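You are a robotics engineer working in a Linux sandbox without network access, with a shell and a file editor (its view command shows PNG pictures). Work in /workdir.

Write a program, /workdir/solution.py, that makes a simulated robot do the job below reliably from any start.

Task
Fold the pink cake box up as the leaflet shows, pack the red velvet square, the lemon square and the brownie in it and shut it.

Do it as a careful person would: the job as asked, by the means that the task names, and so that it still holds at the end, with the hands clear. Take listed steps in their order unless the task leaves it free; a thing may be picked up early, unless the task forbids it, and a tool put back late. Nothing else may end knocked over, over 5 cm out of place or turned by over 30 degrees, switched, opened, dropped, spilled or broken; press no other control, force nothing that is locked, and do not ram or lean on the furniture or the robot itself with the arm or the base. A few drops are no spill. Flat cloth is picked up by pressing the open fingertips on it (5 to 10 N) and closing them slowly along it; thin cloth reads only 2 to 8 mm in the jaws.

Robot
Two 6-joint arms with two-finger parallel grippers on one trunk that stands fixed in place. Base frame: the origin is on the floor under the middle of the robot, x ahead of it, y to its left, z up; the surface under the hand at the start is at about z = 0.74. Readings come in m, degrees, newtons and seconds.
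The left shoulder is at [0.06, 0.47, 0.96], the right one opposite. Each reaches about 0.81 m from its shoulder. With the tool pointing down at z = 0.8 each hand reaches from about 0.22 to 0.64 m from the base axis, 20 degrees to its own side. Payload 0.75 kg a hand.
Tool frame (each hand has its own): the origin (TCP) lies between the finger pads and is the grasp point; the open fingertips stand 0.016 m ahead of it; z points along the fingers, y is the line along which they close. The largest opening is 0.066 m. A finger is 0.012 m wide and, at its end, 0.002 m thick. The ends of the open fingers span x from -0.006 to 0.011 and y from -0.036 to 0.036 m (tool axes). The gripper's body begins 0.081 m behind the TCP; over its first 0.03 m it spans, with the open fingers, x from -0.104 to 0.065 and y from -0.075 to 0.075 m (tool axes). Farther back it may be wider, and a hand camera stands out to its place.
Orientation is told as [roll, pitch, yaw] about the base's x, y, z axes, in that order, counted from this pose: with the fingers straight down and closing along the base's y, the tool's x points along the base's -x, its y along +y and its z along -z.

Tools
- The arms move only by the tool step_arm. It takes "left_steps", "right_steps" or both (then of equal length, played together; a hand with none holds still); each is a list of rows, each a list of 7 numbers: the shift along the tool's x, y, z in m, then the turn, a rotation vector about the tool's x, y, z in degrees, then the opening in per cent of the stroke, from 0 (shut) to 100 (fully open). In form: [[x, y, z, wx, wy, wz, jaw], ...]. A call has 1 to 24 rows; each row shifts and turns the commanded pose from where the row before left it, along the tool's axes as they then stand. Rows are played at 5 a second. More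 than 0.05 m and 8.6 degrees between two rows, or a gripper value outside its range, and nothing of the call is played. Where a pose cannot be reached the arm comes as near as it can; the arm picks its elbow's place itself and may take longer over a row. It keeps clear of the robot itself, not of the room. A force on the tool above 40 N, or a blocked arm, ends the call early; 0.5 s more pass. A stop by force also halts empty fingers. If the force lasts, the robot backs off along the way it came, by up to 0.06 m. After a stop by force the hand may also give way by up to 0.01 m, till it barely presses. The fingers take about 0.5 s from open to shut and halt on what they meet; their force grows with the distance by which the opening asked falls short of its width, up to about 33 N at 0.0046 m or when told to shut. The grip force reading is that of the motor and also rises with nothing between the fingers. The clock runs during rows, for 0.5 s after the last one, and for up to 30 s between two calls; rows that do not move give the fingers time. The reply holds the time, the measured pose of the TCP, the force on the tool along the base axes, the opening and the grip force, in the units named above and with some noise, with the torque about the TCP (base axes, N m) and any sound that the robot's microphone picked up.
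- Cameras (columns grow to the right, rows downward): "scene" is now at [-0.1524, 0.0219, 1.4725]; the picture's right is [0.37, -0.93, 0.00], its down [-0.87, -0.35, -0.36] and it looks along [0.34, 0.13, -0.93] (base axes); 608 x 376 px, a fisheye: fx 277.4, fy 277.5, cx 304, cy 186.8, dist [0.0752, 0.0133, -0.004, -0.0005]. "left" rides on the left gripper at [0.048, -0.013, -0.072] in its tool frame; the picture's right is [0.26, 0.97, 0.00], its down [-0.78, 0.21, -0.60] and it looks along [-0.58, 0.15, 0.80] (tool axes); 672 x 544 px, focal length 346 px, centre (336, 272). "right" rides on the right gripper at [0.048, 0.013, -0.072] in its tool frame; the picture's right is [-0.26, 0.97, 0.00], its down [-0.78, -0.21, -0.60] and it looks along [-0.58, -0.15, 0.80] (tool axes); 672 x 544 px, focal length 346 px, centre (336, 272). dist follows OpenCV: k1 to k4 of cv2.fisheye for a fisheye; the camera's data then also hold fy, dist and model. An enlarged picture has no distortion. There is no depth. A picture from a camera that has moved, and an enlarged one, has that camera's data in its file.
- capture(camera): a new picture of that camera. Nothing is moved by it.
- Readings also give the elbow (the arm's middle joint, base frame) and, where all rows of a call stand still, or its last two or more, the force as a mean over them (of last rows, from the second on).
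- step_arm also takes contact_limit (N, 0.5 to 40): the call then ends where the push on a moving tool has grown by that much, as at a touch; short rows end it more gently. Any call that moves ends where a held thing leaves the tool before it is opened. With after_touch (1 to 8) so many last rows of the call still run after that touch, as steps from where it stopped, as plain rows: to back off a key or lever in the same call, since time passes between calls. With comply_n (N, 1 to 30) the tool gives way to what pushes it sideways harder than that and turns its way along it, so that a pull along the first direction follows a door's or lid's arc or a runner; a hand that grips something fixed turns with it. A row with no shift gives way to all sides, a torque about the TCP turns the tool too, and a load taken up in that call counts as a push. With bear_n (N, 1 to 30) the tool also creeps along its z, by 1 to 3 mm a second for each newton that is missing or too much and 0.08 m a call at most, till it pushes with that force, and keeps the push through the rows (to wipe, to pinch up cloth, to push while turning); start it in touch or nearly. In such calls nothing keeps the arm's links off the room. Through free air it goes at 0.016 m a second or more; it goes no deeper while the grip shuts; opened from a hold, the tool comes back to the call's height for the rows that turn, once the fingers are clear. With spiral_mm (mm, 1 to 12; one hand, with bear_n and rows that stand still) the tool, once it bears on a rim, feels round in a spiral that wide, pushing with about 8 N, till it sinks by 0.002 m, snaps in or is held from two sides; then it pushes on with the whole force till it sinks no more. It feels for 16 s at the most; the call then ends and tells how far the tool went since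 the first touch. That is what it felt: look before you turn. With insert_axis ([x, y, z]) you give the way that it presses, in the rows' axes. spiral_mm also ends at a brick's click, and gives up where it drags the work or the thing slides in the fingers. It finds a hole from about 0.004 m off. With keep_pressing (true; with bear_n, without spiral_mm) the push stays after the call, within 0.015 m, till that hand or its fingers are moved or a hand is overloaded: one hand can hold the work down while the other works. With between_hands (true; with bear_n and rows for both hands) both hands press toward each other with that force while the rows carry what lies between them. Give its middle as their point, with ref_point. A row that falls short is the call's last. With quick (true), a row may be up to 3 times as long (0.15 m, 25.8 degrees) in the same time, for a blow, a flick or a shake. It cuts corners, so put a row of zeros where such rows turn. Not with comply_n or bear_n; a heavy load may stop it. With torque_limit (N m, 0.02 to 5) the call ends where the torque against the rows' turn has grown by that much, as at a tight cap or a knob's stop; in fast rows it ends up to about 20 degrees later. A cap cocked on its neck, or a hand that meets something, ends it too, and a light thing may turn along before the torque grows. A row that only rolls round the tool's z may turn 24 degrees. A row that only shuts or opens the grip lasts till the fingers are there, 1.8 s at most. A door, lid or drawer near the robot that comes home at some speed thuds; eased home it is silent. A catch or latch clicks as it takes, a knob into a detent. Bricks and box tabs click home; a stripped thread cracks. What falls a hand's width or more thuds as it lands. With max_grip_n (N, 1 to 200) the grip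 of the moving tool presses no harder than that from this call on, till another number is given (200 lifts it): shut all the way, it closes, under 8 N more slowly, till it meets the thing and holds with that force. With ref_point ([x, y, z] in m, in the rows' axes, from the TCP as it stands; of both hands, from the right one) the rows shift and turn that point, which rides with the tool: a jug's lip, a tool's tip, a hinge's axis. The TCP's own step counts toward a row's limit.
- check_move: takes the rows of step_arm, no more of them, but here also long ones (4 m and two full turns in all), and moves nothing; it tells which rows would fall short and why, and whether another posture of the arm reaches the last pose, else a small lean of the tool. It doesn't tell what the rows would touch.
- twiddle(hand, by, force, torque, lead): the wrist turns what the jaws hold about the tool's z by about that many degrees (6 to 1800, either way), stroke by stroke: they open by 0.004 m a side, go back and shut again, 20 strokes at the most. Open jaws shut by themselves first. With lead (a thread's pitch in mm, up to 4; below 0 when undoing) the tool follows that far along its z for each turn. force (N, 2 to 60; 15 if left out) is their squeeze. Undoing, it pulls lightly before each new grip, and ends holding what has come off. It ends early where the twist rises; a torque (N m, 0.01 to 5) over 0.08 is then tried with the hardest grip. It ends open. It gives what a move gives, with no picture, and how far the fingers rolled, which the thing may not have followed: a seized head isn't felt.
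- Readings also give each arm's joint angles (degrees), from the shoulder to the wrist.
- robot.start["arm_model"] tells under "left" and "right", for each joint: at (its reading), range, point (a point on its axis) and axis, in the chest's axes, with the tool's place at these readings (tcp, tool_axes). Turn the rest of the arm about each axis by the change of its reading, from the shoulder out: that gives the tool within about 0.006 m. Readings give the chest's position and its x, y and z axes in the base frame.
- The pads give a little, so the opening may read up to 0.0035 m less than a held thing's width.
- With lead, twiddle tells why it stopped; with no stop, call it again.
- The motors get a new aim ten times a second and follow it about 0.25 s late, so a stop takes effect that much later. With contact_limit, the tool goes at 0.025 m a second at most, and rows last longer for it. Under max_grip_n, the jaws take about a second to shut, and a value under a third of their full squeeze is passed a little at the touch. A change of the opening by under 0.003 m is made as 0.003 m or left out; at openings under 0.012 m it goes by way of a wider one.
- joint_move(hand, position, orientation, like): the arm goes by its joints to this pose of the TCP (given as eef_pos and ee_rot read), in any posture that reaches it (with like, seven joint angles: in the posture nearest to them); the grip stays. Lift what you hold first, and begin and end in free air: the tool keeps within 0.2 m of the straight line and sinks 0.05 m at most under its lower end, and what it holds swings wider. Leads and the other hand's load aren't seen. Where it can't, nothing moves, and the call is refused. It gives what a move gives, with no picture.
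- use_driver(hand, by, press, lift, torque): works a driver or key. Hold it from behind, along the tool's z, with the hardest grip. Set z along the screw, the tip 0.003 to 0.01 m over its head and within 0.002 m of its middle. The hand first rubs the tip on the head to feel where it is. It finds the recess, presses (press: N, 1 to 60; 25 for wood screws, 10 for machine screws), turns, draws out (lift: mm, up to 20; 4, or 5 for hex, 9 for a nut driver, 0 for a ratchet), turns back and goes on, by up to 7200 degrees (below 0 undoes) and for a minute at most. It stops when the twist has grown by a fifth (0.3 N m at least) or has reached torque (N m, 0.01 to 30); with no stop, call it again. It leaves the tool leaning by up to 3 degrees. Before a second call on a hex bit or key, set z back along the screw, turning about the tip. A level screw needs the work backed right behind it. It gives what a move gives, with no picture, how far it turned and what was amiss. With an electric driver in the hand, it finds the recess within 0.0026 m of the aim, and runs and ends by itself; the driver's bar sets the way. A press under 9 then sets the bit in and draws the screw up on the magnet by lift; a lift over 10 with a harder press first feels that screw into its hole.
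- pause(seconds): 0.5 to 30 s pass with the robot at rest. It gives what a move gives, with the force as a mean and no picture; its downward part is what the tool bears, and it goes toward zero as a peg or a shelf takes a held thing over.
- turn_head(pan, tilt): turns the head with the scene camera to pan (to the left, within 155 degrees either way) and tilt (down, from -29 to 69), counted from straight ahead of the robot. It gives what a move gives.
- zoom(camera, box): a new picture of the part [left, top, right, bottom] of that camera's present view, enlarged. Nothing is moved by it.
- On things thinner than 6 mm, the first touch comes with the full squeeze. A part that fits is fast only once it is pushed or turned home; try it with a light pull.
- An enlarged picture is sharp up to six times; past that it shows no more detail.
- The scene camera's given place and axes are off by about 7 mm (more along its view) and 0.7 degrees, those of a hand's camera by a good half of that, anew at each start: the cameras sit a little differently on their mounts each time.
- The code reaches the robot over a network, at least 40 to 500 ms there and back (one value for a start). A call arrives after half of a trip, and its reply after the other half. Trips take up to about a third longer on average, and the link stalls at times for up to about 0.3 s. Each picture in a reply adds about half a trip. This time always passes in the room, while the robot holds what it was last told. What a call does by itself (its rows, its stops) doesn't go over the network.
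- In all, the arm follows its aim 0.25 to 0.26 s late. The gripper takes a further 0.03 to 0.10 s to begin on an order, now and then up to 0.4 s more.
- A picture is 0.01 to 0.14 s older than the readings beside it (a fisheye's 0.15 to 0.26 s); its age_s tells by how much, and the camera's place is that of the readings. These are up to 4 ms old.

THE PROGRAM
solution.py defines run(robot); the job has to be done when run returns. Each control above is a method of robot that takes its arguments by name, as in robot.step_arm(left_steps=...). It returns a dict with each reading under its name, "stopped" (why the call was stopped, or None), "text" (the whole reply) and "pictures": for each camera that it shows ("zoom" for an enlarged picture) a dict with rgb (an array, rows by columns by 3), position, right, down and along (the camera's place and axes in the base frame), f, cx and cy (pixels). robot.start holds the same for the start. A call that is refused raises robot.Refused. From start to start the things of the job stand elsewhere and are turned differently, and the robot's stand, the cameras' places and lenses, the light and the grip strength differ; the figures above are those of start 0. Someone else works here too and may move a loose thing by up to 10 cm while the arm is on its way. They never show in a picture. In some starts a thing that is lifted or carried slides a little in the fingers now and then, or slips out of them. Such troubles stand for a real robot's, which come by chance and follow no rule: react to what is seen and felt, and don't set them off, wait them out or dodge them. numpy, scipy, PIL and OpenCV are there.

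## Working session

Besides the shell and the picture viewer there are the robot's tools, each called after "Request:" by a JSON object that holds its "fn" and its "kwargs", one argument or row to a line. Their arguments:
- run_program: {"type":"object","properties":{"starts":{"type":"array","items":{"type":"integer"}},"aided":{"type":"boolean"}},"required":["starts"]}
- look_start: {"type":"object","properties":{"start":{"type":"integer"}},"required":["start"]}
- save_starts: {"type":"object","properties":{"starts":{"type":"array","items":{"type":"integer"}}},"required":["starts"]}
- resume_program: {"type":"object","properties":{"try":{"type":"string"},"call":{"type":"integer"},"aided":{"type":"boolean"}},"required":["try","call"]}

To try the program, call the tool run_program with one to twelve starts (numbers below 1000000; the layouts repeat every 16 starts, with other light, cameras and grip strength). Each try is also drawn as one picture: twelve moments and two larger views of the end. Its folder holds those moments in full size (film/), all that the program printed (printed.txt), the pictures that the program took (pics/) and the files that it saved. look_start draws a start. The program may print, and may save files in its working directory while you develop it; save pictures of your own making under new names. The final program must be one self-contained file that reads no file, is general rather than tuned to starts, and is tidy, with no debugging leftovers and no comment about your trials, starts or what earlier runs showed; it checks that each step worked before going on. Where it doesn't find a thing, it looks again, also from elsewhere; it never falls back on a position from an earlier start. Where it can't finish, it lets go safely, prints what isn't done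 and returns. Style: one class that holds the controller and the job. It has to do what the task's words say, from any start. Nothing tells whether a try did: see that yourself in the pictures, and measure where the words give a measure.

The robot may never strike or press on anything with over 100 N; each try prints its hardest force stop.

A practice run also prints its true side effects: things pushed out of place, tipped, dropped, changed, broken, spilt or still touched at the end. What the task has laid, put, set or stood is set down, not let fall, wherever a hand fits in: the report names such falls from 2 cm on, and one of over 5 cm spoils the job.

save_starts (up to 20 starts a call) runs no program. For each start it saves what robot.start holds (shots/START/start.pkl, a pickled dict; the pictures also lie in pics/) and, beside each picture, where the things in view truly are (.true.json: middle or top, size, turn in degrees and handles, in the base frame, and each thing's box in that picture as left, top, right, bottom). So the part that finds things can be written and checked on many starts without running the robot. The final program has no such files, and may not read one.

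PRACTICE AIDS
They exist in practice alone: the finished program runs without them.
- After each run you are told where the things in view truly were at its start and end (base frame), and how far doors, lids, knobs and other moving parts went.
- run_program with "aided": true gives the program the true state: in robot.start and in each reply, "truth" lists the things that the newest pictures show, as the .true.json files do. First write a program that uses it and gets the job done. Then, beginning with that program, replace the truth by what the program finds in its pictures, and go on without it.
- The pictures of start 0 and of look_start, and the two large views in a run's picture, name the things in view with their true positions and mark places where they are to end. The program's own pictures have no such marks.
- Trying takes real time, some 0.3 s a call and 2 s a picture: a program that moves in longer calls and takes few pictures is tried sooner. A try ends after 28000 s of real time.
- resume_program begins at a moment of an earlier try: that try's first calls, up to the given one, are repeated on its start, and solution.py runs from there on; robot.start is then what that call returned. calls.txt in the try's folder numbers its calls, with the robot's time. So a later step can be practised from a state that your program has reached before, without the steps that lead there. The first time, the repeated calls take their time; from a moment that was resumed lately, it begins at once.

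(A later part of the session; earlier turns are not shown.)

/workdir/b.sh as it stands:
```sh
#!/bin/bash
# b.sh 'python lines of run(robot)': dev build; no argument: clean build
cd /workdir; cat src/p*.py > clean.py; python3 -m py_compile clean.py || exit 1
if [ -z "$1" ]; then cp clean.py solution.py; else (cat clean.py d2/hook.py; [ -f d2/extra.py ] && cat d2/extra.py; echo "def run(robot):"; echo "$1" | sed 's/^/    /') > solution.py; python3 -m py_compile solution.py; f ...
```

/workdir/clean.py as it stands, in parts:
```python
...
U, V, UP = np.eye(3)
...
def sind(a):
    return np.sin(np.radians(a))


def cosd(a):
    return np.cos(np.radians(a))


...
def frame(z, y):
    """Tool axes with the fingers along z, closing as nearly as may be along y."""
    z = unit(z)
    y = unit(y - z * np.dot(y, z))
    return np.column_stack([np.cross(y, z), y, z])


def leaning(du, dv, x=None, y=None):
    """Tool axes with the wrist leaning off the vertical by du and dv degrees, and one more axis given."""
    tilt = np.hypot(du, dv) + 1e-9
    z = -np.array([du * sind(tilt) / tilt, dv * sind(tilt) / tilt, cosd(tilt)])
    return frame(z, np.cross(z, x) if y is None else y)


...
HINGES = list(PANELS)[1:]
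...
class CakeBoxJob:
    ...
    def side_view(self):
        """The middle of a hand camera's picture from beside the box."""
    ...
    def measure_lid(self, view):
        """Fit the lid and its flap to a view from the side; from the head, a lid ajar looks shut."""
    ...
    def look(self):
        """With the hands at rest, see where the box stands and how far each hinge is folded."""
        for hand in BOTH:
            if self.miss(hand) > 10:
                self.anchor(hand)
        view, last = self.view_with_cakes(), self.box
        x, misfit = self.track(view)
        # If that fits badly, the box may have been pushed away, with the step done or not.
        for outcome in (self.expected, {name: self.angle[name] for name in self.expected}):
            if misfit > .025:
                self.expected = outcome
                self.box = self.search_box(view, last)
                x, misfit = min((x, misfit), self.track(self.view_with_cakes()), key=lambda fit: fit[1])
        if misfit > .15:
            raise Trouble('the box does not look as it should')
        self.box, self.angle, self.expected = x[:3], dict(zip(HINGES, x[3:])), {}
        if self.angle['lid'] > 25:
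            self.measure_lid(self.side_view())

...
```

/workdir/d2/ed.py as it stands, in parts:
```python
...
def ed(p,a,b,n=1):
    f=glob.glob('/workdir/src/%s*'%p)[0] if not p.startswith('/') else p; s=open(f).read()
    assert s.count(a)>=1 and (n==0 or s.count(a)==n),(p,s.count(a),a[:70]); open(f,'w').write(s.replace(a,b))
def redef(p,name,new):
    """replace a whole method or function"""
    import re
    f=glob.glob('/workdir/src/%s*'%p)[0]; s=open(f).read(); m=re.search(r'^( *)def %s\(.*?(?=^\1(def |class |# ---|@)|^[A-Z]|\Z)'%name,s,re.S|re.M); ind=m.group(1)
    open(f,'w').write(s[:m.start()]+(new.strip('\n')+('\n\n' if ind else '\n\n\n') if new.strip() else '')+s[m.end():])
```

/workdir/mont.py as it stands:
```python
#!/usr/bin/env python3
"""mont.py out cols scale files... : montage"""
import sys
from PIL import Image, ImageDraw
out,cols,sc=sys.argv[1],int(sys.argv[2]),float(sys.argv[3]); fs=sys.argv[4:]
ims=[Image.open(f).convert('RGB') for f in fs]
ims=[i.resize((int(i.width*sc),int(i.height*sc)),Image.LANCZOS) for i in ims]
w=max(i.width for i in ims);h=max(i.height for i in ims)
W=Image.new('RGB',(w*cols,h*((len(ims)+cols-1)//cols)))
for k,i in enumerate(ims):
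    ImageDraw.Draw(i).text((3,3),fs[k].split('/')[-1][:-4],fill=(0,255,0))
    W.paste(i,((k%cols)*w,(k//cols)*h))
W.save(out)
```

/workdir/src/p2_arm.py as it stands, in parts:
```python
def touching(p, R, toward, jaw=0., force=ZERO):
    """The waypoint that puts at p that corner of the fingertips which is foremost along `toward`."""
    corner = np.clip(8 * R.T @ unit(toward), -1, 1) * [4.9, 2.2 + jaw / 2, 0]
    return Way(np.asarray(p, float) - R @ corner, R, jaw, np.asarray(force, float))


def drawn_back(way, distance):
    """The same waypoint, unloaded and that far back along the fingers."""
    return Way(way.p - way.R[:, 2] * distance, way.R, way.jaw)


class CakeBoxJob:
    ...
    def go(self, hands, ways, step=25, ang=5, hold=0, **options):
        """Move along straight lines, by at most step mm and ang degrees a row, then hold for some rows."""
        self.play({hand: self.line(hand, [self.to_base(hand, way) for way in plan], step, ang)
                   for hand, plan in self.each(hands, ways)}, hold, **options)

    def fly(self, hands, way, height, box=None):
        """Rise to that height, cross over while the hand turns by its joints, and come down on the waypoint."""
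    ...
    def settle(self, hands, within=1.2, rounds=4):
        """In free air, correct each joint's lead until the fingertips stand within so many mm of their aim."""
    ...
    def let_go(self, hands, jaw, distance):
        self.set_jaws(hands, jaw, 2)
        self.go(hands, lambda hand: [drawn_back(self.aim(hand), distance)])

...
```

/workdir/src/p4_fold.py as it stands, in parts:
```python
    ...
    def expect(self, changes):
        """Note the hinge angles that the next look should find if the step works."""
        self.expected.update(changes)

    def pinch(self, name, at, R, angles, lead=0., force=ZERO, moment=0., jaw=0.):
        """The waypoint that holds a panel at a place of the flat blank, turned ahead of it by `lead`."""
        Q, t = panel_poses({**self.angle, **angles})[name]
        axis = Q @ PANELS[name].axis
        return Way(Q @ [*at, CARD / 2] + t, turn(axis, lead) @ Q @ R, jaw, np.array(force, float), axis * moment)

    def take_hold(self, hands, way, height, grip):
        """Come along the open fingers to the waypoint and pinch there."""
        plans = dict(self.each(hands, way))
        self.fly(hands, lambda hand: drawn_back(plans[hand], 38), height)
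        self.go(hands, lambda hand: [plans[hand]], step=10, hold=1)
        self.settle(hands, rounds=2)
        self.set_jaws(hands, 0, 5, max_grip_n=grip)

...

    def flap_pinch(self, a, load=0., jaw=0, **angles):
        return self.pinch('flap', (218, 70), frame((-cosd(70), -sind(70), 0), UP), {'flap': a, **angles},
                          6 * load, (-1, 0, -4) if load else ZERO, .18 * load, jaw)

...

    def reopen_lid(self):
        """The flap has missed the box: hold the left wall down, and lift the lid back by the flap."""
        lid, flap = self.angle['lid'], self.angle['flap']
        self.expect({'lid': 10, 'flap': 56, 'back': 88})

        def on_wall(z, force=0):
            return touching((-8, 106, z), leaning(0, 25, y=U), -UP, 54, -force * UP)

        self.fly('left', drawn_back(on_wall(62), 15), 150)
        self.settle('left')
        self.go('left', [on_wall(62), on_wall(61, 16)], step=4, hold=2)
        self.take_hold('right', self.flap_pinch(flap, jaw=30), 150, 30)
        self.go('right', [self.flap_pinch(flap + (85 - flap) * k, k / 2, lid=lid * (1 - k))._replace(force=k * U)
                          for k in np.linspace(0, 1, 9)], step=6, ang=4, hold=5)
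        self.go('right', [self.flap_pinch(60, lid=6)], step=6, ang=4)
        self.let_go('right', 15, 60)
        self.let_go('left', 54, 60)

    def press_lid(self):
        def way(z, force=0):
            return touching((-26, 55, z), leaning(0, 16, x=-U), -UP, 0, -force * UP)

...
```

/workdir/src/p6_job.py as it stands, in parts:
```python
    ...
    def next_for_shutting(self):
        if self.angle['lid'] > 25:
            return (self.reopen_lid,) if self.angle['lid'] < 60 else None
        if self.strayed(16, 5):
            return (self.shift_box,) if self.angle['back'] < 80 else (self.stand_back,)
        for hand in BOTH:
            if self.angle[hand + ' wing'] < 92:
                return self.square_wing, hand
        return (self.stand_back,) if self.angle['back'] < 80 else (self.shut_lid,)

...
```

```bash
cd /workdir && cat d2/hook.py d2/extra.py d2/mock.py
```

```text
# ======================================================================= dev hook
import pickle, time, glob, os
np.set_printoptions(precision=1,suppress=True,linewidth=200)
MOCK=False; LAG=[]
def short(n):
    w=n.replace('pink cake box','').split()
    if not w: return 'base'
    if w[0] in BOTH: return w[0]+' '+{'front':'front ear','back':'back ear','lid':'wing','outer':'outer','wall':'top','inner':'inner'}[w[1]]
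    return {'tuck':'flap'}.get(w[0],w[0])
def abbr(n): return n.replace('left ','L').replace('right ','R').replace('front ear','fe').replace('back ear','be').replace('outer','o').replace('inner','i').replace('top','t').replace('wing','w').replace('front','F').replace('back','B').replace('flap','fl')
def parts(truth): return {short(t['name']):t for t in truth or [] if t['name'].startswith('pink') and 'inside' not in t['name']}
def true_angles(T):
    A={n:t['now'] for n,t in T.items() if 'now' in t}
    if 'base' not in T: return A
    y=np.radians(T['base']['yaw']+90)
    def el(k,sg):
        X=[np.array(T[g+k]['axis'])*m*sg for g,m in(('left ',1),('right ',-1)) if g+k in T]
        if X: x=np.mean(X,0); return (np.degrees(np.arctan2(x[2],sg*(x[0]*np.cos(y)+x[1]*np.sin(y))))+60)%360-60
    for n,a in(('back',el('back ear',1)),('front',el('front ear',-1))):
        if n not in A and a is not None: A[n]=a
    a=el('wing',1)
    if 'lid' not in A and a is not None and 'back' in A: A['lid']=a-A['back']
    return A
def true_box(T):
    A=panel_poses(true_angles(T)); M=[[0,0]]; X=[T['base']['centre'][:2]]
    for n,t in T.items():
        par=PANELS[n].parent
        if 'pivot' in t and (par=='base' or n.endswith('ear')):
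            p=PANELS[n].pivot.copy()
            if n.endswith('ear'): p[0]=73.25*np.sign(PANELS[n].shape[0][0])
            M.append((A[par][0]@p+A[par][1])[:2]/1000); X.append(t['pivot'][:2])
    M=np.array(M)@[1,1j]; X=np.array(X)@[1,1j]; a=np.angle(((X-X.mean())*(M-M.mean()).conj()).sum()) if len(M)>2 else np.radians(T['base']['yaw']+90); c=X.mean()-M.mean()*np.exp(1j*a)
    return np.array([c.real,c.imag,a])
class Spy:
    def __init__(c,r,n=0): c.r=r; c.n=n; c.start=r.start; c.Refused=r.Refused; c.truth=r.start.get('truth'); c.log=[]; c.note=''
    def __getattr__(c,k):
        def f(**kw):
            c.n+=1; r=getattr(c.r,k)(**kw)
            if r.get('pictures'): c.truth=r.get('truth'); c.pic=list(r['pictures'].values())[0]
            if r.get('heard'): c.note+=' <%s>'%r['heard'][:20]
            if r.get('stopped'): c.note+=' STOP#%d(%s)'%(c.n,'lost' if 'left the tool' in r['stopped'] else 'force '+r['stopped'][:90])
            if k=='step_arm': c.log.append((c.n,{x:r[x] for x in r if x.endswith(('force','opening','eef_pos'))}))
            return r
        return f
class Dev(CakeBoxJob):
    off=None; prev={}; tag=''; shown=False; tries=0
    def play(s,paths,hold=0,**kw):
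        super().play(paths,hold,**kw)
        if MOCK or s.reply['stopped']: return
        for h in paths:
            a=s.arm[h]; q=a.q+(a.lead[1]*(1+a.sense)+a.lead[-1]*(1-a.sense))/2-s.sag(h,a.q); fr=sys._getframe(1).f_code.co_name
            if not a.load.any() and (fr in('fly','settle','survey')): LAG.append((h,fr,q,s.joints(h),a.q,a.sense.copy(),s.nominal(h,s.joints(h)),s.reply[h+'_ft_force']))
    def keep(s,name,**kw): pickle.dump(dict(pic=s.robot.pic,truth=s.robot.truth,**kw),open('%s%03d.pk'%(name,s.robot.n),'wb'))
    def state(s): return {k:v for k,v in vars(s).items() if k not in('robot','reply') and not callable(v)}
    def mark(s):
        if not MOCK: pickle.dump(plain(dict(s.state(),calls=s.robot.n)),open('s%03d.pkl'%s.robot.n,'wb'))
    def track(s,view):
        t=time.process_time(); before=plain(dict(box=s.box,angle=s.angle,expected=s.expected,head=s.head,locked=s.locked,settled=s.settled)); x,m=super().track(view); s.keep('v',before=before,tag=s.tag)
        A=dict(zip(HINGES,x[3:])); T=parts(s.robot.truth); TA=true_angles(T); pose='%d,%d,%.0f'%(*((x[:2]-WORK_PLACE[:2])*1e3).round(),np.degrees(x[2]))
        if 'base' in T:
            d=x[:3]-true_box(T)
            if s.off is None: s.off=d; pose+=' off%s'%(d*[1e3,1e3,57.3])
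            e=(d-s.off)*[1e3,1e3,57.3]
            if np.abs(e*[1,1,3]).max()>2: pose+=' ERR%s'%e
            if T['base']['tilt']>1: pose+=' TILT%d'%T['base']['tilt']
        show=[n for n in HINGES if n in s.expected and abs(A[n]-s.angle[n])>2 or abs(TA.get(n,A[n])-s.prev.get(n,0))>5]
        print('#%d'%s.robot.n,s.tag+s.robot.note,'|',' '.join('%s%d'%(abbr(n),round(A[n]))+('' if n not in TA and not T else '?' if n not in TA else '(%d)'%round(TA[n]) if abs(TA[n]-A[n])>3 else '') for n in show),'|',pose,'m%.0f'%(m*1e3) if m>.004 else '')
        if 'cake' in s.tag and 'base' in T:
            b=true_box(T); out=[]
            for t in s.robot.truth:
                if t['name'] in CAKES and (t['name'][0]==s.tag[-1] or s.tag[0] in 'sg' or t['name'][0]=='r'==s.tag[-1]):
                    z=(complex(*t['centre'][:2])-complex(*b[:2]))*np.exp(-1j*b[2])*1e3; mine=s.cakes.get(t['name']); keep=s.box; s.box=x[:3]
                    out.append('%s %d,%d,%d'%(t['name'][:3],round(z.real),round(z.imag),(t['yaw']-np.degrees(b[2])+45)%90-45)+(' TILT%d'%t['tilt'] if t['tilt']>2 else '')+(' (%.0f,%.0f,%.0f)'%s.in_box(mine) if mine is not None else ' (?)')); s.box=keep
            print('    ',' | '.join(out))
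        s.prev=dict(s.prev,**{n:TA.get(n,A[n]) for n in show}); s.robot.note=''; return x,m
    def spot_cakes(s,cam,rgb):
        super().spot_cakes(cam,rgb)
        if sys._getframe(1).f_code.co_name!='view_with_cakes': s.keep('c',cam=plain(cam))
    def hand_view(s,hand):
        v=super().hand_view(hand)
        if sys._getframe(1).f_code.co_name in('pick_cake','side_view'): s.keep('h',cam=plain(s.hand_camera(v)),tag=s.tag)
        return v
    def measure_lid(s,view):
        super().measure_lid(view); print('     side view: lid %.0f flap %.0f'%(s.angle['lid'],s.angle['flap']),'(%s)'%true_angles(parts(s.robot.truth)).get('lid'))
    def attempt(s,action,*a):
        s.tag=action.__name__+''.join(' '+str(x)[0] for x in a); s.tries+=1
        if s.tries>getattr(s,'limit',99): raise Trouble('dev limit')
        super().attempt(action,*a); s.mark()
    def peek(s,tag='',at=(0,0,40),half=64):
        if MOCK: return
        o,R=s.box_frame(); s.head_view(o+R@np.array(at)/1000,half); T=parts(s.robot.truth); TA=true_angles(T); P=getattr(s,'pk',s.prev)
        s.pk=dict(P,**{n:a for n,a in TA.items() if abs(a-P.get(n,0))>1.5}); pose=''
        if 'base' in T: pose='d%d,%d,%d t%d'%(*((true_box(T)+s.off-s.box)*[1e3,1e3,57.3]).round(),T['base']['tilt'])
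        print('  ',tag,s.robot.note,'|',*['%s%d'%(abbr(n),round(a)) for n,a in TA.items() if abs(a-P.get(n,0))>1.5],'|',pose,*[h[0]+'%d,%d,%d'%tuple((s.to_box(h,s.joints(h)).p-s.aim(h).p).round())+' F%d,%d,%d'%tuple(s.reply[h+'_ft_force'])+' o%.0f'%s.opening(h) for h in BOTH if s.aim(h).p[1]<330]); s.robot.note=''
    def watch(s,name,pieces=1,**view):
        """peek after every go() of that primitive"""
        f=getattr(s,name); plain_go=s.go
        def go(hands,ways,*a,**kw):
            n=1 if callable(ways) or len(ways)<5 else min(pieces,len(ways))
            for k in range(n):
                plain_go(hands,ways if n==1 else ways[len(ways)*k//n:len(ways)*(k+1)//n],*a,**kw); s.peek('L%d.%d'%(sys._getframe(1).f_lineno,k),**view)
        def g(*a):
            s.go=go
            try: return f(*a)
            finally: del s.go
        g.__name__=name; setattr(s,name,g)
import sys,builtins
SEQ=[]; QUIET=False
def print(*a):
    builtins.print(*a,file=open('log.txt','a'))
    if not QUIET: builtins.print(*a)
    else:
        t=' '.join(map(str,a))
        if t[0]=='#': w=t.split('|')[0].split(); SEQ.append(''.join(x[:2] for x in w[1].split('_'))+''.join(x[0].upper() for x in w[2:3] if x[0] in 'lrb')+'!'*('STOP' in t and 'force' in t)+'*'*('click' in t) if len(w)>1 else 'b')
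        elif t.startswith(('NOT','end')): builtins.print(' '.join(SEQ),t); SEQ.clear()
        elif t[0]!=' ' or 'side view' in t or 'TILT' in t: SEQ.append('['+t.strip()[:70]+']')
def plain(x):
    if isinstance(x,Camera): return ('CAM',*x)
    if isinstance(x,SimpleNamespace): return SimpleNamespace(**plain(vars(x)))
    if isinstance(x,dict): return {k:plain(v) for k,v in x.items()}
    if type(x) in(tuple,list): return type(x)(plain(v) for v in x)
    return x
def unplain(x):
    if type(x)==tuple and len(x)==5 and isinstance(x[0],str) and x[0]=='CAM': return Camera(*x[1:])
    if isinstance(x,SimpleNamespace): return SimpleNamespace(**unplain(vars(x)))
    if isinstance(x,dict): return {k:unplain(v) for k,v in x.items()}
    if type(x) in(tuple,list): return type(x)(unplain(v) for v in x)
    return x
def begin(robot,resume=None):
    s=Dev(Spy(robot))
    if type(resume)==list:
        def when(r):
            d,n=r.split('/'); return [float(l.split()[1]) for l in open('/workdir/runs/%s/calls.txt'%d) if l.split()[0]==str(int(n))][0]
        resume=min(resume,key=lambda r:abs(when(r)-robot.start['time']))
    if resume:
        run_,n=resume.split('/'); S=unplain(pickle.load(open(glob.glob('/workdir/runs/%s/s%03d.pkl'%(run_+'_*'*('_' not in run_),int(n)))[0],'rb'))); s.robot.n=S.pop('calls'); S.pop('limit',0); vars(s).update(S); s.tries=0
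    if resume and 'settled' not in S:
        for h in BOTH: s.arm[h].limits[4,0]=0
        if s.angle['lid']<20: s.angle['back']+=.45*s.angle['lid']; s.angle['lid']=0
        if len(s.locked)==2: s.lock_sides()
    return s
def play(s,first=None,last=None):
    steps=s.steps(); names=[f.__name__ for f in steps]; t=time.time()
    try:
        for f in steps[names.index(first) if first else 0:names.index(last)+1 if last else None]: f(); s.mark()
    except Trouble as e: print('NOT DONE:',e,s.robot.note)
    finally: print('end #%d sim %ds real %ds cpu %ds'%(s.robot.n,s.reply['time'],time.time()-t,time.process_time())); pickle.dump(s.robot.log,open('log.pk','wb')); pickle.dump(LAG,open('lag.pk','wb'))
def fine(s,name,n=2):
    """play a primitive in short calls and print the forces"""
    f=getattr(s,name)
    def play(paths,hold=0,**kw):
        count=max(map(len,paths.values()))
        if count<6 or not any(p[-1][2].any() or p[0][2].any() for p in paths.values()): return Dev.play(s,paths,hold,**kw)
        for k in range(0,count,n):
            Dev.play(s,{h:p[min(k,len(p)-1):k+n] for h,p in paths.items()},hold if k+n>=count else 0,**kw)
            print('  r%d'%(k+n),*[h[0]+'%d,%d,%d'%tuple((s.reached(h).p-s.aim(h).p).round())+' F%d,%d,%d'%tuple(s.reply[h+'_ft_force'])+' o%.0f/%.0f'%(s.opening(h),s.arm[h].jaw) for h in paths])
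    def g(*a):
        s.play=play
        try: return f(*a)
        finally: del s.play
    g.__name__=name; setattr(s,name,g)
def cut(s,name,call,k,**view):
    """stop a primitive after k waypoints of its call-th go(), and peek"""
    f=getattr(s,name); n=[0]
    def go(hands,ways,*a,**kw):
        n[0]+=1
        if n[0]==call:
            kw['hold']=0; Dev.go(s,hands,ways[:k],*a,**kw); s.peek('cut%d'%k,**view)
            for w in ways[k:]: Dev.go(s,hands,[w],*a,**kw); s.peek('on',**view)
        else: Dev.go(s,hands,ways,*a,**kw)
    def g(*a):
        s.go=go
        try: return f(*a)
        finally: del s.go
    g.__name__=name; setattr(s,name,g)
def slanted(a): return np.array([-sind(a),0,cosd(a)])
def on_lid(lid,r,gap=CARD/2): return np.array([44,0,59.4])+(84.2-r)*slanted(lid)+gap*slanted(lid-90)
def on_flap(lid,flap,r,gap=CARD/2): return on_lid(lid,0,0)+r*slanted(lid+flap)+gap*slanted(lid+flap-90)
def astride(front,rear,v,force=ZERO):
    du,_,dz=rear-front; R=turn(V,-np.degrees(np.arctan2(dz,du)))@leaning(0,29,y=U); return Way((front+rear)/2+v*V-4.9*R[:,0],R,np.hypot(du,dz),force)
def spoil(s):
    """push the lid down with the flap outside"""
    def push(lid,r,force,gap=CARD/2): return astride(on_lid(lid,r,gap)+np.array([-60,0,20.]),on_lid(lid,r,gap),68,-force*UP)
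    def way(lid,flap,rf,rl,force,gap=CARD/2): return astride(on_flap(lid,flap,rf,gap),on_lid(lid,rl,gap),68,-force*UP)
    s.expect({'lid':50,'flap':46}); s.fly(BOTH,way(5,58,24,-3,0,13),190); s.settle(BOTH,rounds=2)
    s.go(BOTH,[way(5,62,24,4,.5),way(12,66,24,8,2),way(22,66,20,12,3),way(35,62,18,16,3),way(45,60,15,20,3),push(55,20,3),push(70,22,4),push(78,25,5),push(83,28,6)],step=5,hold=12); s.go(BOTH,[push(a,30,0,4) for a in (80,60,40)]+[push(40,30,0,40)],step=8)
"""dry run of the fold primitives with perfect tracking: python3 d2/mock.py [dx dy dheading] [names]"""
import cv2,sys,os,pickle,numpy as np,itertools,traceback
from scipy.spatial import cKDTree
os.chdir('/tmp'); exec(compile(''.join(open('/workdir/src/'+f).read() for f in sorted(os.listdir('/workdir/src')) if f.startswith('p')),'/workdir/clean.py','exec'))
def boxpts(x,y,z,d=10):
    A=[np.linspace(a,b,int((b-a)/d)+2) for a,b in(x,y,z)]; P=np.array(list(itertools.product(*A))); return P[((P==P.min(0))|(P==P.max(0))).any(1)]
BODY=np.vstack([boxpts((-38,22),(-75,75),(-123,-97)),boxpts((22,66),(-24,24),(-115,-92)),boxpts((-122,-70),(-22,22),(-162,-113)),boxpts((-70,20),(-25,25),(-162,-123)),boxpts((-32,32),(-32,32),(-250,-162),15)])
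def cloud(s,h,q,jaw):
    F=[(x,g*(jaw/2+y),-d) for d in range(0,97,8) for g in(1,-1) for x in(-4.9-.35*min(d,70),0,4.9+.25*min(d,70)) for y in(.09*min(d,60),2.2+.42*min(d,55))]
    p,R,P,A=s.actual(h,q); return p+np.vstack([BODY,F])@R.T/1000
class Mock:
    class Refused(Exception): pass
    def __init__(m): m.start=pickle.load(open('/workdir/shots/7/start.pkl','rb')); m.n=0; m.rows=0
    def reply(m,**kw):
        m.n+=1; m.rows+=len(kw.get('left_steps',kw.get('right_steps',[]))); r=dict(m.start); r['stopped']=None
        for h in BOTH:
            q=m.s.arm[h].q; p,R=m.s.nominal(h,q)[:2]; r[h+'_eef_pos']=p; r[h+'_ee_rot']=to_rpy(R); r[h+'_joint angles']=np.degrees(np.insert(q,2,0)); r[h+'_opening']=(m.s.arm[h].jaw or getattr(m,'held',0))/1000
        return r
    def __getattr__(m,k): return m.reply
seen={}; LOW=[]
class M(CakeBoxJob):
    def play(s,paths,hold=0,**kw):
        fr=[f for f in traceback.extract_stack() if f.filename.endswith('clean.py')]; where=fr[0].name+':%d'%fr[0].lineno+(' '+fr[-1].name if fr[-1].name!='go' else ''); o,Rb=s.box_frame(); last={h:s.arm[h].q for h in BOTH}
        for k in range(max(map(len,paths.values()))):
            st={h:paths[h][min(k,len(paths[h])-1)][:2] if h in paths else (s.arm[h].q,s.arm[h].jaw) for h in BOTH}; C={h:cloud(s,h,*st[h]) for h in BOTH}; n=len(BODY)
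            D={'hands':(cKDTree(C['left']).query(C['right'],distance_upper_bound=.03)[0].min(),.015)}
            for h in paths:
                X=C[h]; q=st[h][0]; D['table']=min(D.get('table',(1,)),(X[:n,2].min()-.74,.012)); D[h+' platform']=(np.maximum(X[:,0]-.185,X[:,2]-.843).min(),.006)
                D[h+' j4']=(abs(np.degrees(q[4]))/1e3,.012); L=s.arm[h].limits; g=np.degrees(np.minimum(q-L[:,0],L[:,1]-q)); D[h+' limit%d'%g.argmin()]=(g.min()/1e3,.006)
                D[h+' jump']=(-np.degrees(np.abs(q-last[h]).max())/1e3,-.02); last[h]=q; LOW.append(X[X[:,2]<.785])
                for nm,(Q,t) in panel_poses(s.angle).items():
                    if Q[2,2]<.97:
                        Y=((X[:None if 'fly' in where else n]-o)@Rb*1000-t)@Q; near=Y[(np.abs(Y[:,2]-1.4)<6)&(panel_at(Y)==list(PANELS).index(nm))]
                        if len(near): D[h+' '+nm]=(np.abs(near[:,2]-1.4).min()/1e3,.006)
            for k2,(d,lim) in D.items():
                if d<lim: seen[where,k2]=min(seen.get((where,k2),1),d)
        super().play(paths,hold,**kw)
def S(**k): return {(g+' ' if n not in('front','back','lid','flap') else '')+n.replace('_',' '):v for n,v in k.items() for g in BOTH}
def side(h,**k): return {h+' '+n.replace('_',' '):v for n,v in k.items()}
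W=S(front=66,back=76); E=dict(W,**S(front_ear=75,back_ear=50)); UPS=dict(outer=90,top=88,inner=92,front_ear=90,back_ear=90); RL=dict(E,**side('right',**UPS)); BX=dict(S(front=65,back=70,**UPS)); BF=dict(BX,front=90,flap=61,**S(wing=54))
CASES=[('slide_blank',(),{}),('prise_front',(),{}),('prise_front',(),S(front=18)),('prise_front',(),S(front=40)),('prise_wing',(),S(front=75)),('roll_back',(),S(front=75,wing=14)),('slide_blank',(),W),('fold_ears',('left',),W),('fold_ears',('right',),W),
 ('prise_side',('right',),E),('lift_side',('right',),E),('roll_side',('right',),dict(E,**side('right',outer=31,inner=12))),('seat_tab',('right',),RL),('lift_side',('left',),RL),('roll_side',('left',),dict(RL,**side('left',outer=31,inner=12))),
 ('shift_box',(),BX),('stand_front',(),BX),('fold_flap',(),dict(BX,front=90)),('fold_wings',(),dict(BX,front=90,flap=61)),('shift_box',(),BF),('square_wing',('left',),BF),('square_wing',('right',),dict(BF,**side('left',wing=94))),('square_wing',('right',),dict(BF,back=89,**S(wing=84))),('stand_back',(),dict(BF,back=65,**S(wing=94))),('reopen_lid',(),dict(BF,back=90,lid=52,flap=46,**S(wing=94))),('reopen_lid',(),dict(BF,back=90,lid=30,flap=60,**S(wing=94))),('shut_lid',(),dict(BF,back=89,lid=6,**S(wing=100))),('press_lid',(),dict(BF,back=90,lid=85,flap=90,**S(wing=95)))]
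CK={'lemon square':np.array([.55,.235,.3]),'red velvet square':np.array([.615,.24,.1]),'brownie':np.array([.44,-.34,-.1])}
CASES+=[('pack_cake',(n,),BF) for n in CK]+[('gather_cake',('brownie',),BF),('gather_cake',('lemon square',),BF),('spread_cakes',(),BF),('park_cake',('brownie',),{})]
M.hand_view=lambda s,h:SimpleNamespace(rgb=np.zeros((9,9,3))); M.hand_camera=lambda s,v:None; M.free_spot=lambda s,h,n:np.array([.55,SIDE[h]*.3,SIDE[h]*.1]); fit_cake=lambda c,cam,rgb,pose,floor:pose
def fresh():
    m=Mock(); s=m.s=M(m); s.reply=m.reply(); s.rest(); seen.clear(); return s
def report(name):
    out={}
    for (w,k),d in seen.items(): out.setdefault(w,[]).append('%s %.0f'%(k.replace('left','L').replace('right','R'),d*1e3))
    for w,v in out.items(): print('  ',w,', '.join(v))
    seen.clear()
if __name__=='__main__':
    nums=[float(a) for a in sys.argv[1:] if not a[0].isalpha()] or [0,0,0]; names=[a for a in sys.argv[1:] if a[0].isalpha()]; tot=0
    for name,args,ang in CASES:
        if names and name not in names: continue
        s=fresh(); s.box=WORK_PLACE+np.array(nums)*[.001,.001,np.pi/180]; s.robot.held=46*(name in('prise_wing','prise_side','pack_cake','park_cake')); s.cakes=dict(CK) if 'gather' not in name else {n:s.box_place(5,58*c.slot) for n,c in CAKES.items()}; s.angle.update(ang); s.locked={h for h in BOTH if s.angle[h+' outer']>80}
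        try: getattr(s,name)(*args); s.angle.update(s.expected); s.rest()
        except Trouble as e: print('TROUBLE',name,e,[f.lineno for f in traceback.extract_tb(e.__traceback__)][1:3])
        report(name); tot+=s.robot.rows
    print('rows',tot); pickle.dump(np.vstack(LOW),open('/tmp/low.pk','wb'))
```

```bash
cd /workdir && cat d2/ed.py && python3 - <<'E'
exec(open('d2/ed.py').read())
ed('p4','''    def flap_pinch(self, a, load=0., jaw=0, **angles):
        return self.pinch('flap', (218, 70), frame((-cosd(70), -sind(70), 0), UP), {'flap': a, **angles},''','''    def flap_pinch(self, a, load=0., jaw=0, skew=70, **angles):
        return self.pinch('flap', (218, 70), frame((-cosd(skew), -sind(skew), 0), UP), {'flap': a, **angles},''')
redef('p4','reopen_lid','''    def reopen_lid(self):
        """The flap has missed the box: hold the left wall down, and lift the lid back by the flap."""
        lid, flap = self.angle['lid'], self.angle['flap']
        self.expect({'lid': 10, 'flap': 56, 'back': 88})

        def on_wall(z, force=0):
            return touching((-8, 106, z), leaning(0, 25, y=U), -UP, 54, -force * UP)

        def lifted(share, flap, load=0., jaw=0):
            return self.flap_pinch(flap, load, jaw, 92, lid=lid * (1 - share))._replace(force=2 * load * U)

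        self.fly('left', drawn_back(on_wall(62), 15), 150)
        self.settle('left')
        self.go('left', [on_wall(62), on_wall(61, 16)], step=4, hold=2)
        self.take_hold('right', lifted(0, flap, jaw=30), 150, 30)
        self.go('right', [lifted(k, flap + (85 - flap) * k, k / 2) for k in np.linspace(0, 1, 9)],
                step=6, ang=4, hold=5)
        self.go('right', [lifted(.88, 60)], step=6, ang=4)
        self.let_go('right', 15, 60)
        self.let_go('left', 54, 60)
''')
E
for a in "0 0 0" "-20 10 -3" "-30 -15 5" "25 0 0"; do echo == $a; python3 d2/mock.py $a reopen_lid; done
```

```text
"""ed(file_prefix, old, new): exact single replacement in src"""
import glob
def ed(p,a,b,n=1):
    f=glob.glob('/workdir/src/%s*'%p)[0] if not p.startswith('/') else p; s=open(f).read()
    assert s.count(a)>=1 and (n==0 or s.count(a)==n),(p,s.count(a),a[:70]); open(f,'w').write(s.replace(a,b))
def redef(p,name,new):
    """replace a whole method or function"""
    import re
    f=glob.glob('/workdir/src/%s*'%p)[0]; s=open(f).read(); m=re.search(r'^( *)def %s\(.*?(?=^\1(def |class |# ---|@)|^[A-Z]|\Z)'%name,s,re.S|re.M); ind=m.group(1)
    open(f,'w').write(s[:m.start()]+(new.strip('\n')+('\n\n' if ind else '\n\n\n') if new.strip() else '')+s[m.end():])
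== 0 0 0
rows 287
== -20 10 -3
rows 291
== -30 -15 5
rows 281
== 25 0 0
rows 284
```

```bash
cd /workdir && ./b.sh "s=begin(robot,['118_start17/643']); s.limit=5; f=lambda:spoil(s); f.__name__='spoil'; s.attempt(f); s.watch('reopen_lid',3,at=(0,0,80),half=56); play(s,'shut')" && echo ok
```

```text
ok
```

Request:
{"fn": "resume_program", "kwargs": {
  "try": "118_start17",
  "call": 643,
  "aided": true
}}

```text
start 17: the program ran to its end; ended at 1464 s after 77 calls; force stops 0; side effects: none; picture: runs/126_start17/film.png
truly, at the start (base frame, m): pink cake box middle [0.399, 0.019, 0.741], turned -85.0 degrees; red velvet square middle [0.498, 0.305, 0.755], turned 150.0 degrees; pink cake box inside top [0.403, 0.02, 0.743], turned -85.0 degrees; lemon square middle [0.528, 0.227, 0.754], turned -46.0 degrees; brownie middle [0.497, -0.285, 0.752], turned 37.0 degrees; pink cake box right wall top middle [0.413, -0.15, 0.741], turned to -0.0 degrees (shut 90.0, open 0.0); pink cake box right outer wall middle [0.411, -0.118, 0.741], turned to -0.0 degrees (shut 90.0, open 0.0); pink cake box right inner wall middle [0.416, -0.181, 0.741], turned to 0.0 degrees (shut 90.0, open 0.0); pink cake box right front ear middle [0.338, -0.11, 0.741], turned to -0.0 degrees (shut 90.0, open 0.0); pink cake box right back ear middle [0.48, -0.098, 0.741], turned to 0.0 degrees (shut 90.0, open 0.0); push pop lid middle [0.52, 0.473, 0.754], turned -90.0 degrees; push pop lid middle [0.43, 0.473, 0.754], turned -90.0 degrees; pink cake box right lid wing middle [0.552, -0.086, 0.741], turned to 0.0 degrees (shut 90.0, open 0.0); pink cake box front wall middle [0.327, 0.013, 0.741], turned to -0.0 degrees (shut 90.0, open 0.0); pink cake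 box left inner wall middle [0.382, 0.22, 0.741], turned to -0.0 degrees (shut 90.0, open 0.0); pink cake box back wall middle [0.472, 0.026, 0.741], turned to -0.0 degrees (shut 90.0, open 0.0)
truly, at the end (base frame, m): pink cake box middle [0.426, -0.004, 0.741], turned -101.0 degrees; red velvet square middle [0.431, -0.007, 0.758], turned 81.0 degrees; brownie middle [0.412, -0.057, 0.755], turned 82.0 degrees; butter cube middle [0.315, -0.433, 0.757], turned -85.0 degrees; butter plate middle [0.315, -0.46, 0.744], turned -90.0 degrees; butter cube middle [0.315, -0.487, 0.757], turned -94.0 degrees; creaming paddle middle [0.445, -0.46, 0.786], turned 0.0 degrees; push pop lid middle [0.43, 0.473, 0.754], turned -90.0 degrees; push pop lid middle [0.52, 0.473, 0.754], turned -90.0 degrees; swirl-topped sponge middle [0.437, 0.572, 0.766], turned -90.0 degrees; pink cake box right wall top middle [0.405, -0.107, 0.8], turned to 82.2 degrees (shut 90.0, open 0.0); pink cake box right lid wing middle [0.405, -0.098, 0.81], turned to 92.7 degrees (shut 90.0, open 0.0); pink cake box right outer wall middle [0.405, -0.111, 0.771], turned to 89.6 degrees (shut 90.0, open 0.0); pink cake box right front ear middle [0.381, -0.103, 0.769], turned to 89.3 degrees (shut 90.0, open 0.0); pink cake box right inner wall middle [0.406, -0.104, 0.772], turned to 97.0 degrees (shut 90.0, open 0.0); pink cake box left wall top middle [0.446, 0.099, 0.8], turned to 83.4 degrees (shut 90.0, open 0.0)
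truly, parts that move: pink cake box right wall top turns from 90 (shut) to 0 (open) degrees: -0 at the start, -0 to 82.2 on the way, 82.2 at the end; pink cake box right outer wall turns from 90 (shut) to 0 (open) degrees: -0 at the start, -0 to 89.6 on the way, 89.6 at the end; pink cake box right inner wall turns from 90 (shut) to 0 (open) degrees: 0 at the start, 0 to 97 on the way, 97 at the end; pink cake box right front ear turns from 90 (shut) to 0 (open) degrees: -0 at the start, -0 to 89.3 on the way, 89.3 at the end; pink cake box right back ear turns from 90 (shut) to 0 (open) degrees: 0 at the start, 0 to 0 on the way, 0 at the end; pink cake box right lid wing turns from 90 (shut) to 0 (open) degrees: 0 at the start, 0 to 92.7 on the way, 92.7 at the end; pink cake box front wall turns from 90 (shut) to 0 (open) degrees: -0 at the start, -0 to 91 on the way, 90.6 at the end; pink cake box left inner wall turns from 90 (shut) to 0 (open) degrees: -0 at the start, -0 to 95.8 on the way, 95.8 at the end
#651 spoil | lid50? fl42? | -2,-2,-2 
     side view: lid 52 flap 47 (49.4)
   L1381.0  | Li96 fl51 B90 | d-2,0,0 t0 l0,2,-3 F0,0,21 o53
   L945.0  | | d-2,0,0 t0 l0,2,-3 F1,0,22 o53 r-2,0,-3 F-4,-5,7 o31
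   L639.0  | fl47 | d-2,0,0 t0 l0,2,-2 F1,0,21 o53 r-2,1,1 F4,6,-1 o2
   L1383.0  | fl56 | d-1,0,0 t0 l0,2,-3 F0,0,21 o53 r-1,1,-2 F-5,-5,-6 o2
   L1383.1  | fl71 lid23 | d-1,0,0 t0 l0,2,-3 F0,-1,22 o53 r-1,1,-1 F-5,-2,-7 o2
   L1383.2  | fl86 lid4 | d-1,0,0 t0 l0,2,-3 F0,0,21 o53 r0,1,-1 F-10,-4,6 o2
   L1385.0  | fl59 lid10 | d-1,0,0 t0 l0,2,-3 F1,0,23 o53 r-1,1,0 F7,6,-7 o2
   L639.0  | lid14 | d-1,0,0 t0 l0,2,-3 F0,0,23 o53 r-2,1,0 F6,5,-8 o15
   L643.0  | lid22 fl56 | d-1,0,0 t0 l0,2,-3 F0,0,21 o53 r-1,1,0 F8,3,-10 o15
   L639.0  | | d0,-1,1 t0 l1,-2,-1 F0,0,3 o53 r-2,2,1 F7,4,-8 o15
   L643.0  | | d-1,-1,0 t0 l-1,2,-1 F8,-8,-6 o53 r-2,2,1 F5,4,-9 o15
#686 reopen_lid | B104? lid0? fl64? | 0,-3,-1 ERR[ 2.4  0.4 -0.3] 
#695 shut_lid | lid16? fl93? Lw105? | 7,-6,-1 
#704 shut_lid | lid14? | 13,-9,-3 ERR[2.2 0.3 0.2] 
stand_back: a hand did not get to its place
#720 stand_back | fl98? | 49,-5,-11 m5
NOT DONE: dev limit 
end #720 sim 1463s real 150s cpu 7s
```

View /workdir/runs/126_start17/film.png

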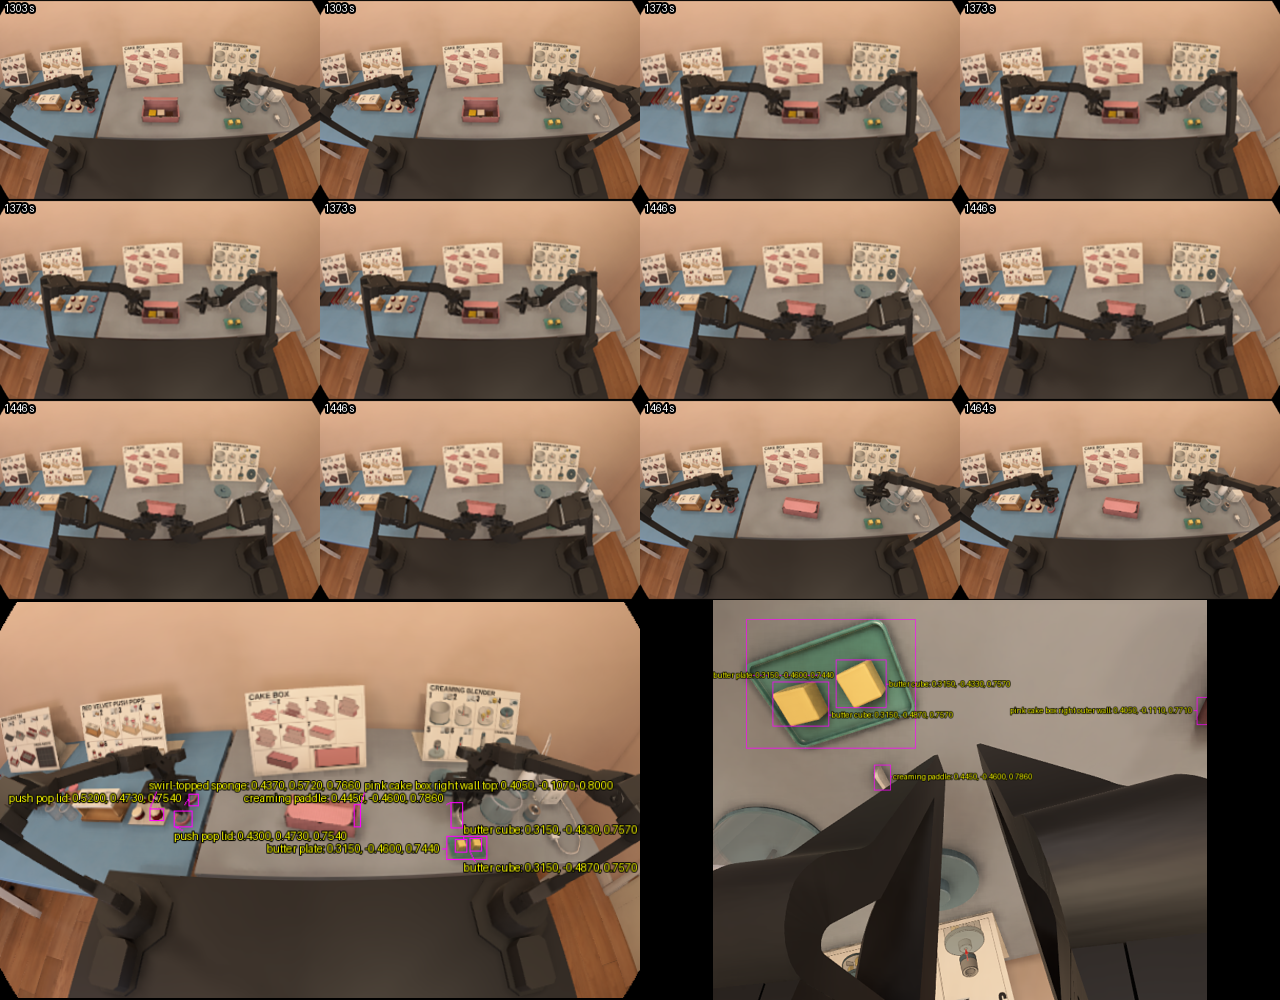

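```bash
cd /workdir && ls runs/126_start17 runs/126_start17/pics; cat d2/pm.py d2/rt.py d2/sd.py
```

```text
runs/126_start17:
calls.txt
film
film.png
h653.pk
lag.pk
log.pk
log.txt
pics
printed.txt
s654.pkl
s686.pkl
s695.pkl
s704.pkl
s720.pkl
solution.py
v651.pk
v686.pk
v695.pk
v704.pk
v720.pk

runs/126_start17/pics:
706_zoom.json
706_zoom.png
714_zoom.json
714_zoom.png
716_left.json
716_left.png
723_zoom.json
723_zoom.png
727_zoom.json
727_zoom.png
731_zoom.json
731_zoom.png
733_zoom.json
733_zoom.png
735_zoom.json
735_zoom.png
737_zoom.json
737_zoom.png
739_zoom.json
739_zoom.png
741_zoom.json
741_zoom.png
744_zoom.json
744_zoom.png
746_zoom.json
746_zoom.png
748_zoom.json
748_zoom.png
750_zoom.json
750_zoom.png
759_zoom.json
759_zoom.png
768_zoom.json
768_zoom.png
785_zoom.json
785_zoom.png
"""montage of saved views with true angles: pm.py RUN n1 n2 ..."""
import pickle,sys,glob,cv2,numpy as np
exec(open('/workdir/clean.py').read()); exec(open('/workdir/d2/hook.py').read()); print=builtins.print
d=glob.glob('/workdir/runs/%s'%(sys.argv[1]+'_*'*('_' not in sys.argv[1])))[0]; ims=[]
for n in sys.argv[2:]:
    f=glob.glob('%s/[vhc]%03d.pk'%(d,int(n)))[0]; P=pickle.load(open(f,'rb')); im=cv2.resize(np.ascontiguousarray(P['pic']['rgb'][...,::-1]),(480,480) if P['pic']['rgb'].shape[0]==P['pic']['rgb'].shape[1] else (593,480))[:,:480].copy() if 0 else cv2.resize(P['pic']['rgb'][...,::-1],(500,int(500*P['pic']['rgb'].shape[0]/P['pic']['rgb'].shape[1])))
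    im=cv2.copyMakeBorder(im[:500],0,500-min(500,len(im)),0,0,0); cv2.putText(im,n,(5,20),0,.7,(0,255,255),2); ims.append(im)
    T=parts(P['truth']); A=true_angles(T); print(n,{abbr(k):round(v) for k,v in A.items() if k in('front','back','lid','flap') or 'wing' in k},(true_box(T)-WORK_PLACE)*[1e3,1e3,57.3] if 'base' in T else '')
while len(ims)%3 and len(ims)>3: ims.append(ims[0]*0)
cv2.imwrite('/tmp/m.png',np.vstack([np.hstack(ims[i:i+3]) for i in range(0,len(ims),3)]))
"""re-run the tracker on saved views: rt.py [-s] RUN/N ..."""
import sys,pickle,glob
sys.path.insert(0,'/workdir/d2')
G={}; exec(open('/workdir/clean.py').read()+open('/workdir/d2/hook.py').read(),G); globals().update(G)
def load(name):
    run_,n=name.split('/'); D=pickle.load(open(glob.glob('/workdir/runs/%s/v%03d.pk'%(run_+'_*'*('_' not in run_),int(n)))[0],'rb'))
    s=CakeBoxJob.__new__(CakeBoxJob); vars(s).update(unplain(D['before'])); s.packed={}
    s.head_view=lambda *a:SimpleNamespace(rgb=D['pic']['rgb'],given=pinhole(D['pic']))
    return s,s.box_view(),D
def overlay(s,view,x):
    im=view.rgb.copy(); o,R=s.box_frame(x[:3]); cam=s.head_camera(view); P=panel_poses(dict(zip(HINGES,x[3:])))
    for n,p in PANELS.items():
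        X=np.c_[p.shape,np.full(len(p.shape),CARD)]@P[n][0].T+P[n][1]; cv2.polylines(im,[np.int32(project(cam,o+X@R.T/1000)*8)],True,(0,0,255),1,cv2.LINE_AA,3)
    return im
if __name__=='__main__':
    ims=[]
    for name in [a for a in sys.argv[1:] if a[0]!='-']:
        s,view,D=load(name); t=time.time(); x,m=s.track(view); T=parts(D['truth']); TA=true_angles(T); A=dict(zip(HINGES,x[3:]))
        print(name,D['tag'],'m%.0f'%(m*1e3),'%.1fs'%(time.time()-t),(x[:3]-true_box(T))*[1e3,1e3,57.3] if 'base' in T else '',*['%s%d(%s)'%(abbr(n),round(A[n]),round(TA[n]) if n in TA else '?') for n in HINGES if abs(A[n]-TA.get(n,0))>4])
        ims.append(overlay(s,view,x))
        if '-r' in sys.argv:
            n=len(view.pink); dr=np.hstack([s.draw_box(c,x[:3],A,(n,n)) for c in [s.head_camera(view)]]); ims[-1]=np.uint8(np.clip(np.dstack([view.pink,dr,1-view.weight]),0,1)*255)
    if '-s' in sys.argv: cv2.imwrite('/tmp/rt.png',np.hstack([cv2.resize(i,(640,640)) for i in ims[:3]])[...,::-1])
    if '-r' in sys.argv: cv2.imwrite('/tmp/rt.png',cv2.resize(np.vstack(ims),None,fx=1.3,fy=1.3)[...,::-1])
"""offline side view fit: sd.py RUN/N ..."""
import sys,glob,pickle
exec(open('/workdir/clean.py').read()); exec(open('/workdir/d2/hook.py').read())
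import builtins; print=builtins.print
tiles=[]
for a in sys.argv[1:]:
    run_,n=a.split('/'); d=pickle.load(open('/workdir/runs/%s/h%s.pk'%(run_,n),'rb')); fs=sorted(glob.glob('/workdir/runs/%s/s*.pkl'%run_)); f=[f for f in fs if int(f[-7:-4])>=int(n)][0]
    s=CakeBoxJob.__new__(CakeBoxJob); vars(s).update(unplain(pickle.load(open(f,'rb'))))
    s.fly=lambda *a:0; s.rest=lambda *a:0; s.hand_view=lambda h:SimpleNamespace(rgb=d['pic']['rgb']); s.hand_camera=lambda v:unplain(d['cam'])
    v=s.side_view(); s.measure_lid(v); T=true_angles(parts(d['truth']))
    print(a,'lid %.0f flap %.0f'%(s.angle['lid'],s.angle['flap']),T.get('lid'),T.get('flap'))
    m=s.draw_box(v.cam,s.box,{**s.angle,'front':90},v.pink.shape); tiles.append(np.uint8(255*np.clip(np.dstack([v.weight*.4,m,v.pink]),0,1)))
cv2.imwrite('/tmp/m.png',np.hstack(tiles))
```

```bash
cd /workdir && python3 mont.py /tmp/m.png 4 0.55 runs/126_start17/pics/{750,759,768,785}_zoom.png && echo done
```

```text
done
```

View /tmp/m.png

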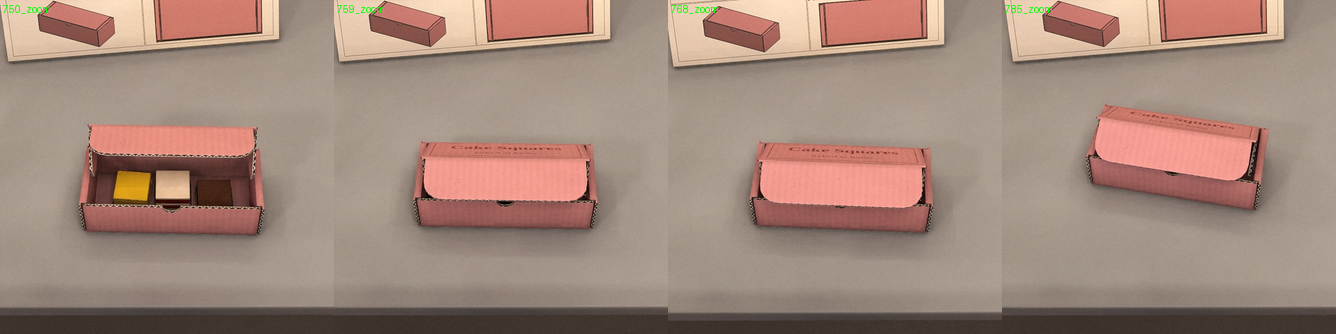

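```bash
cd /workdir && python3 - <<'E'
exec(open('d2/ed.py').read())
ed('p3','''        self.box, self.angle, self.expected = x[:3], dict(zip(HINGES, x[3:])), {}
        if self.angle['lid'] > 25:
            self.measure_lid(self.side_view())''','''        lid_moved = 'lid' in self.expected
        self.box, self.angle, self.expected = x[:3], dict(zip(HINGES, x[3:])), {}
        if lid_moved:
            self.measure_lid(self.side_view())''')
ed('p4',"self.expect({'lid': 10, 'flap': 56, 'back': 88})","self.expect({'lid': 20, 'flap': 56})")
ed('p6',"""        if self.angle['lid'] > 25:
            return (self.reopen_lid,)""","""        if self.angle['lid'] > 33:
            return (self.reopen_lid,)""")
E
./b.sh "s=begin(robot,['118_start17/643']); s.limit=4; f=lambda:spoil(s); f.__name__='spoil'; s.attempt(f); fine_=0; s.watch('shut_lid',6,at=(0,0,80),half=56); play(s,'shut')" && echo ok
```

```text
ok
```

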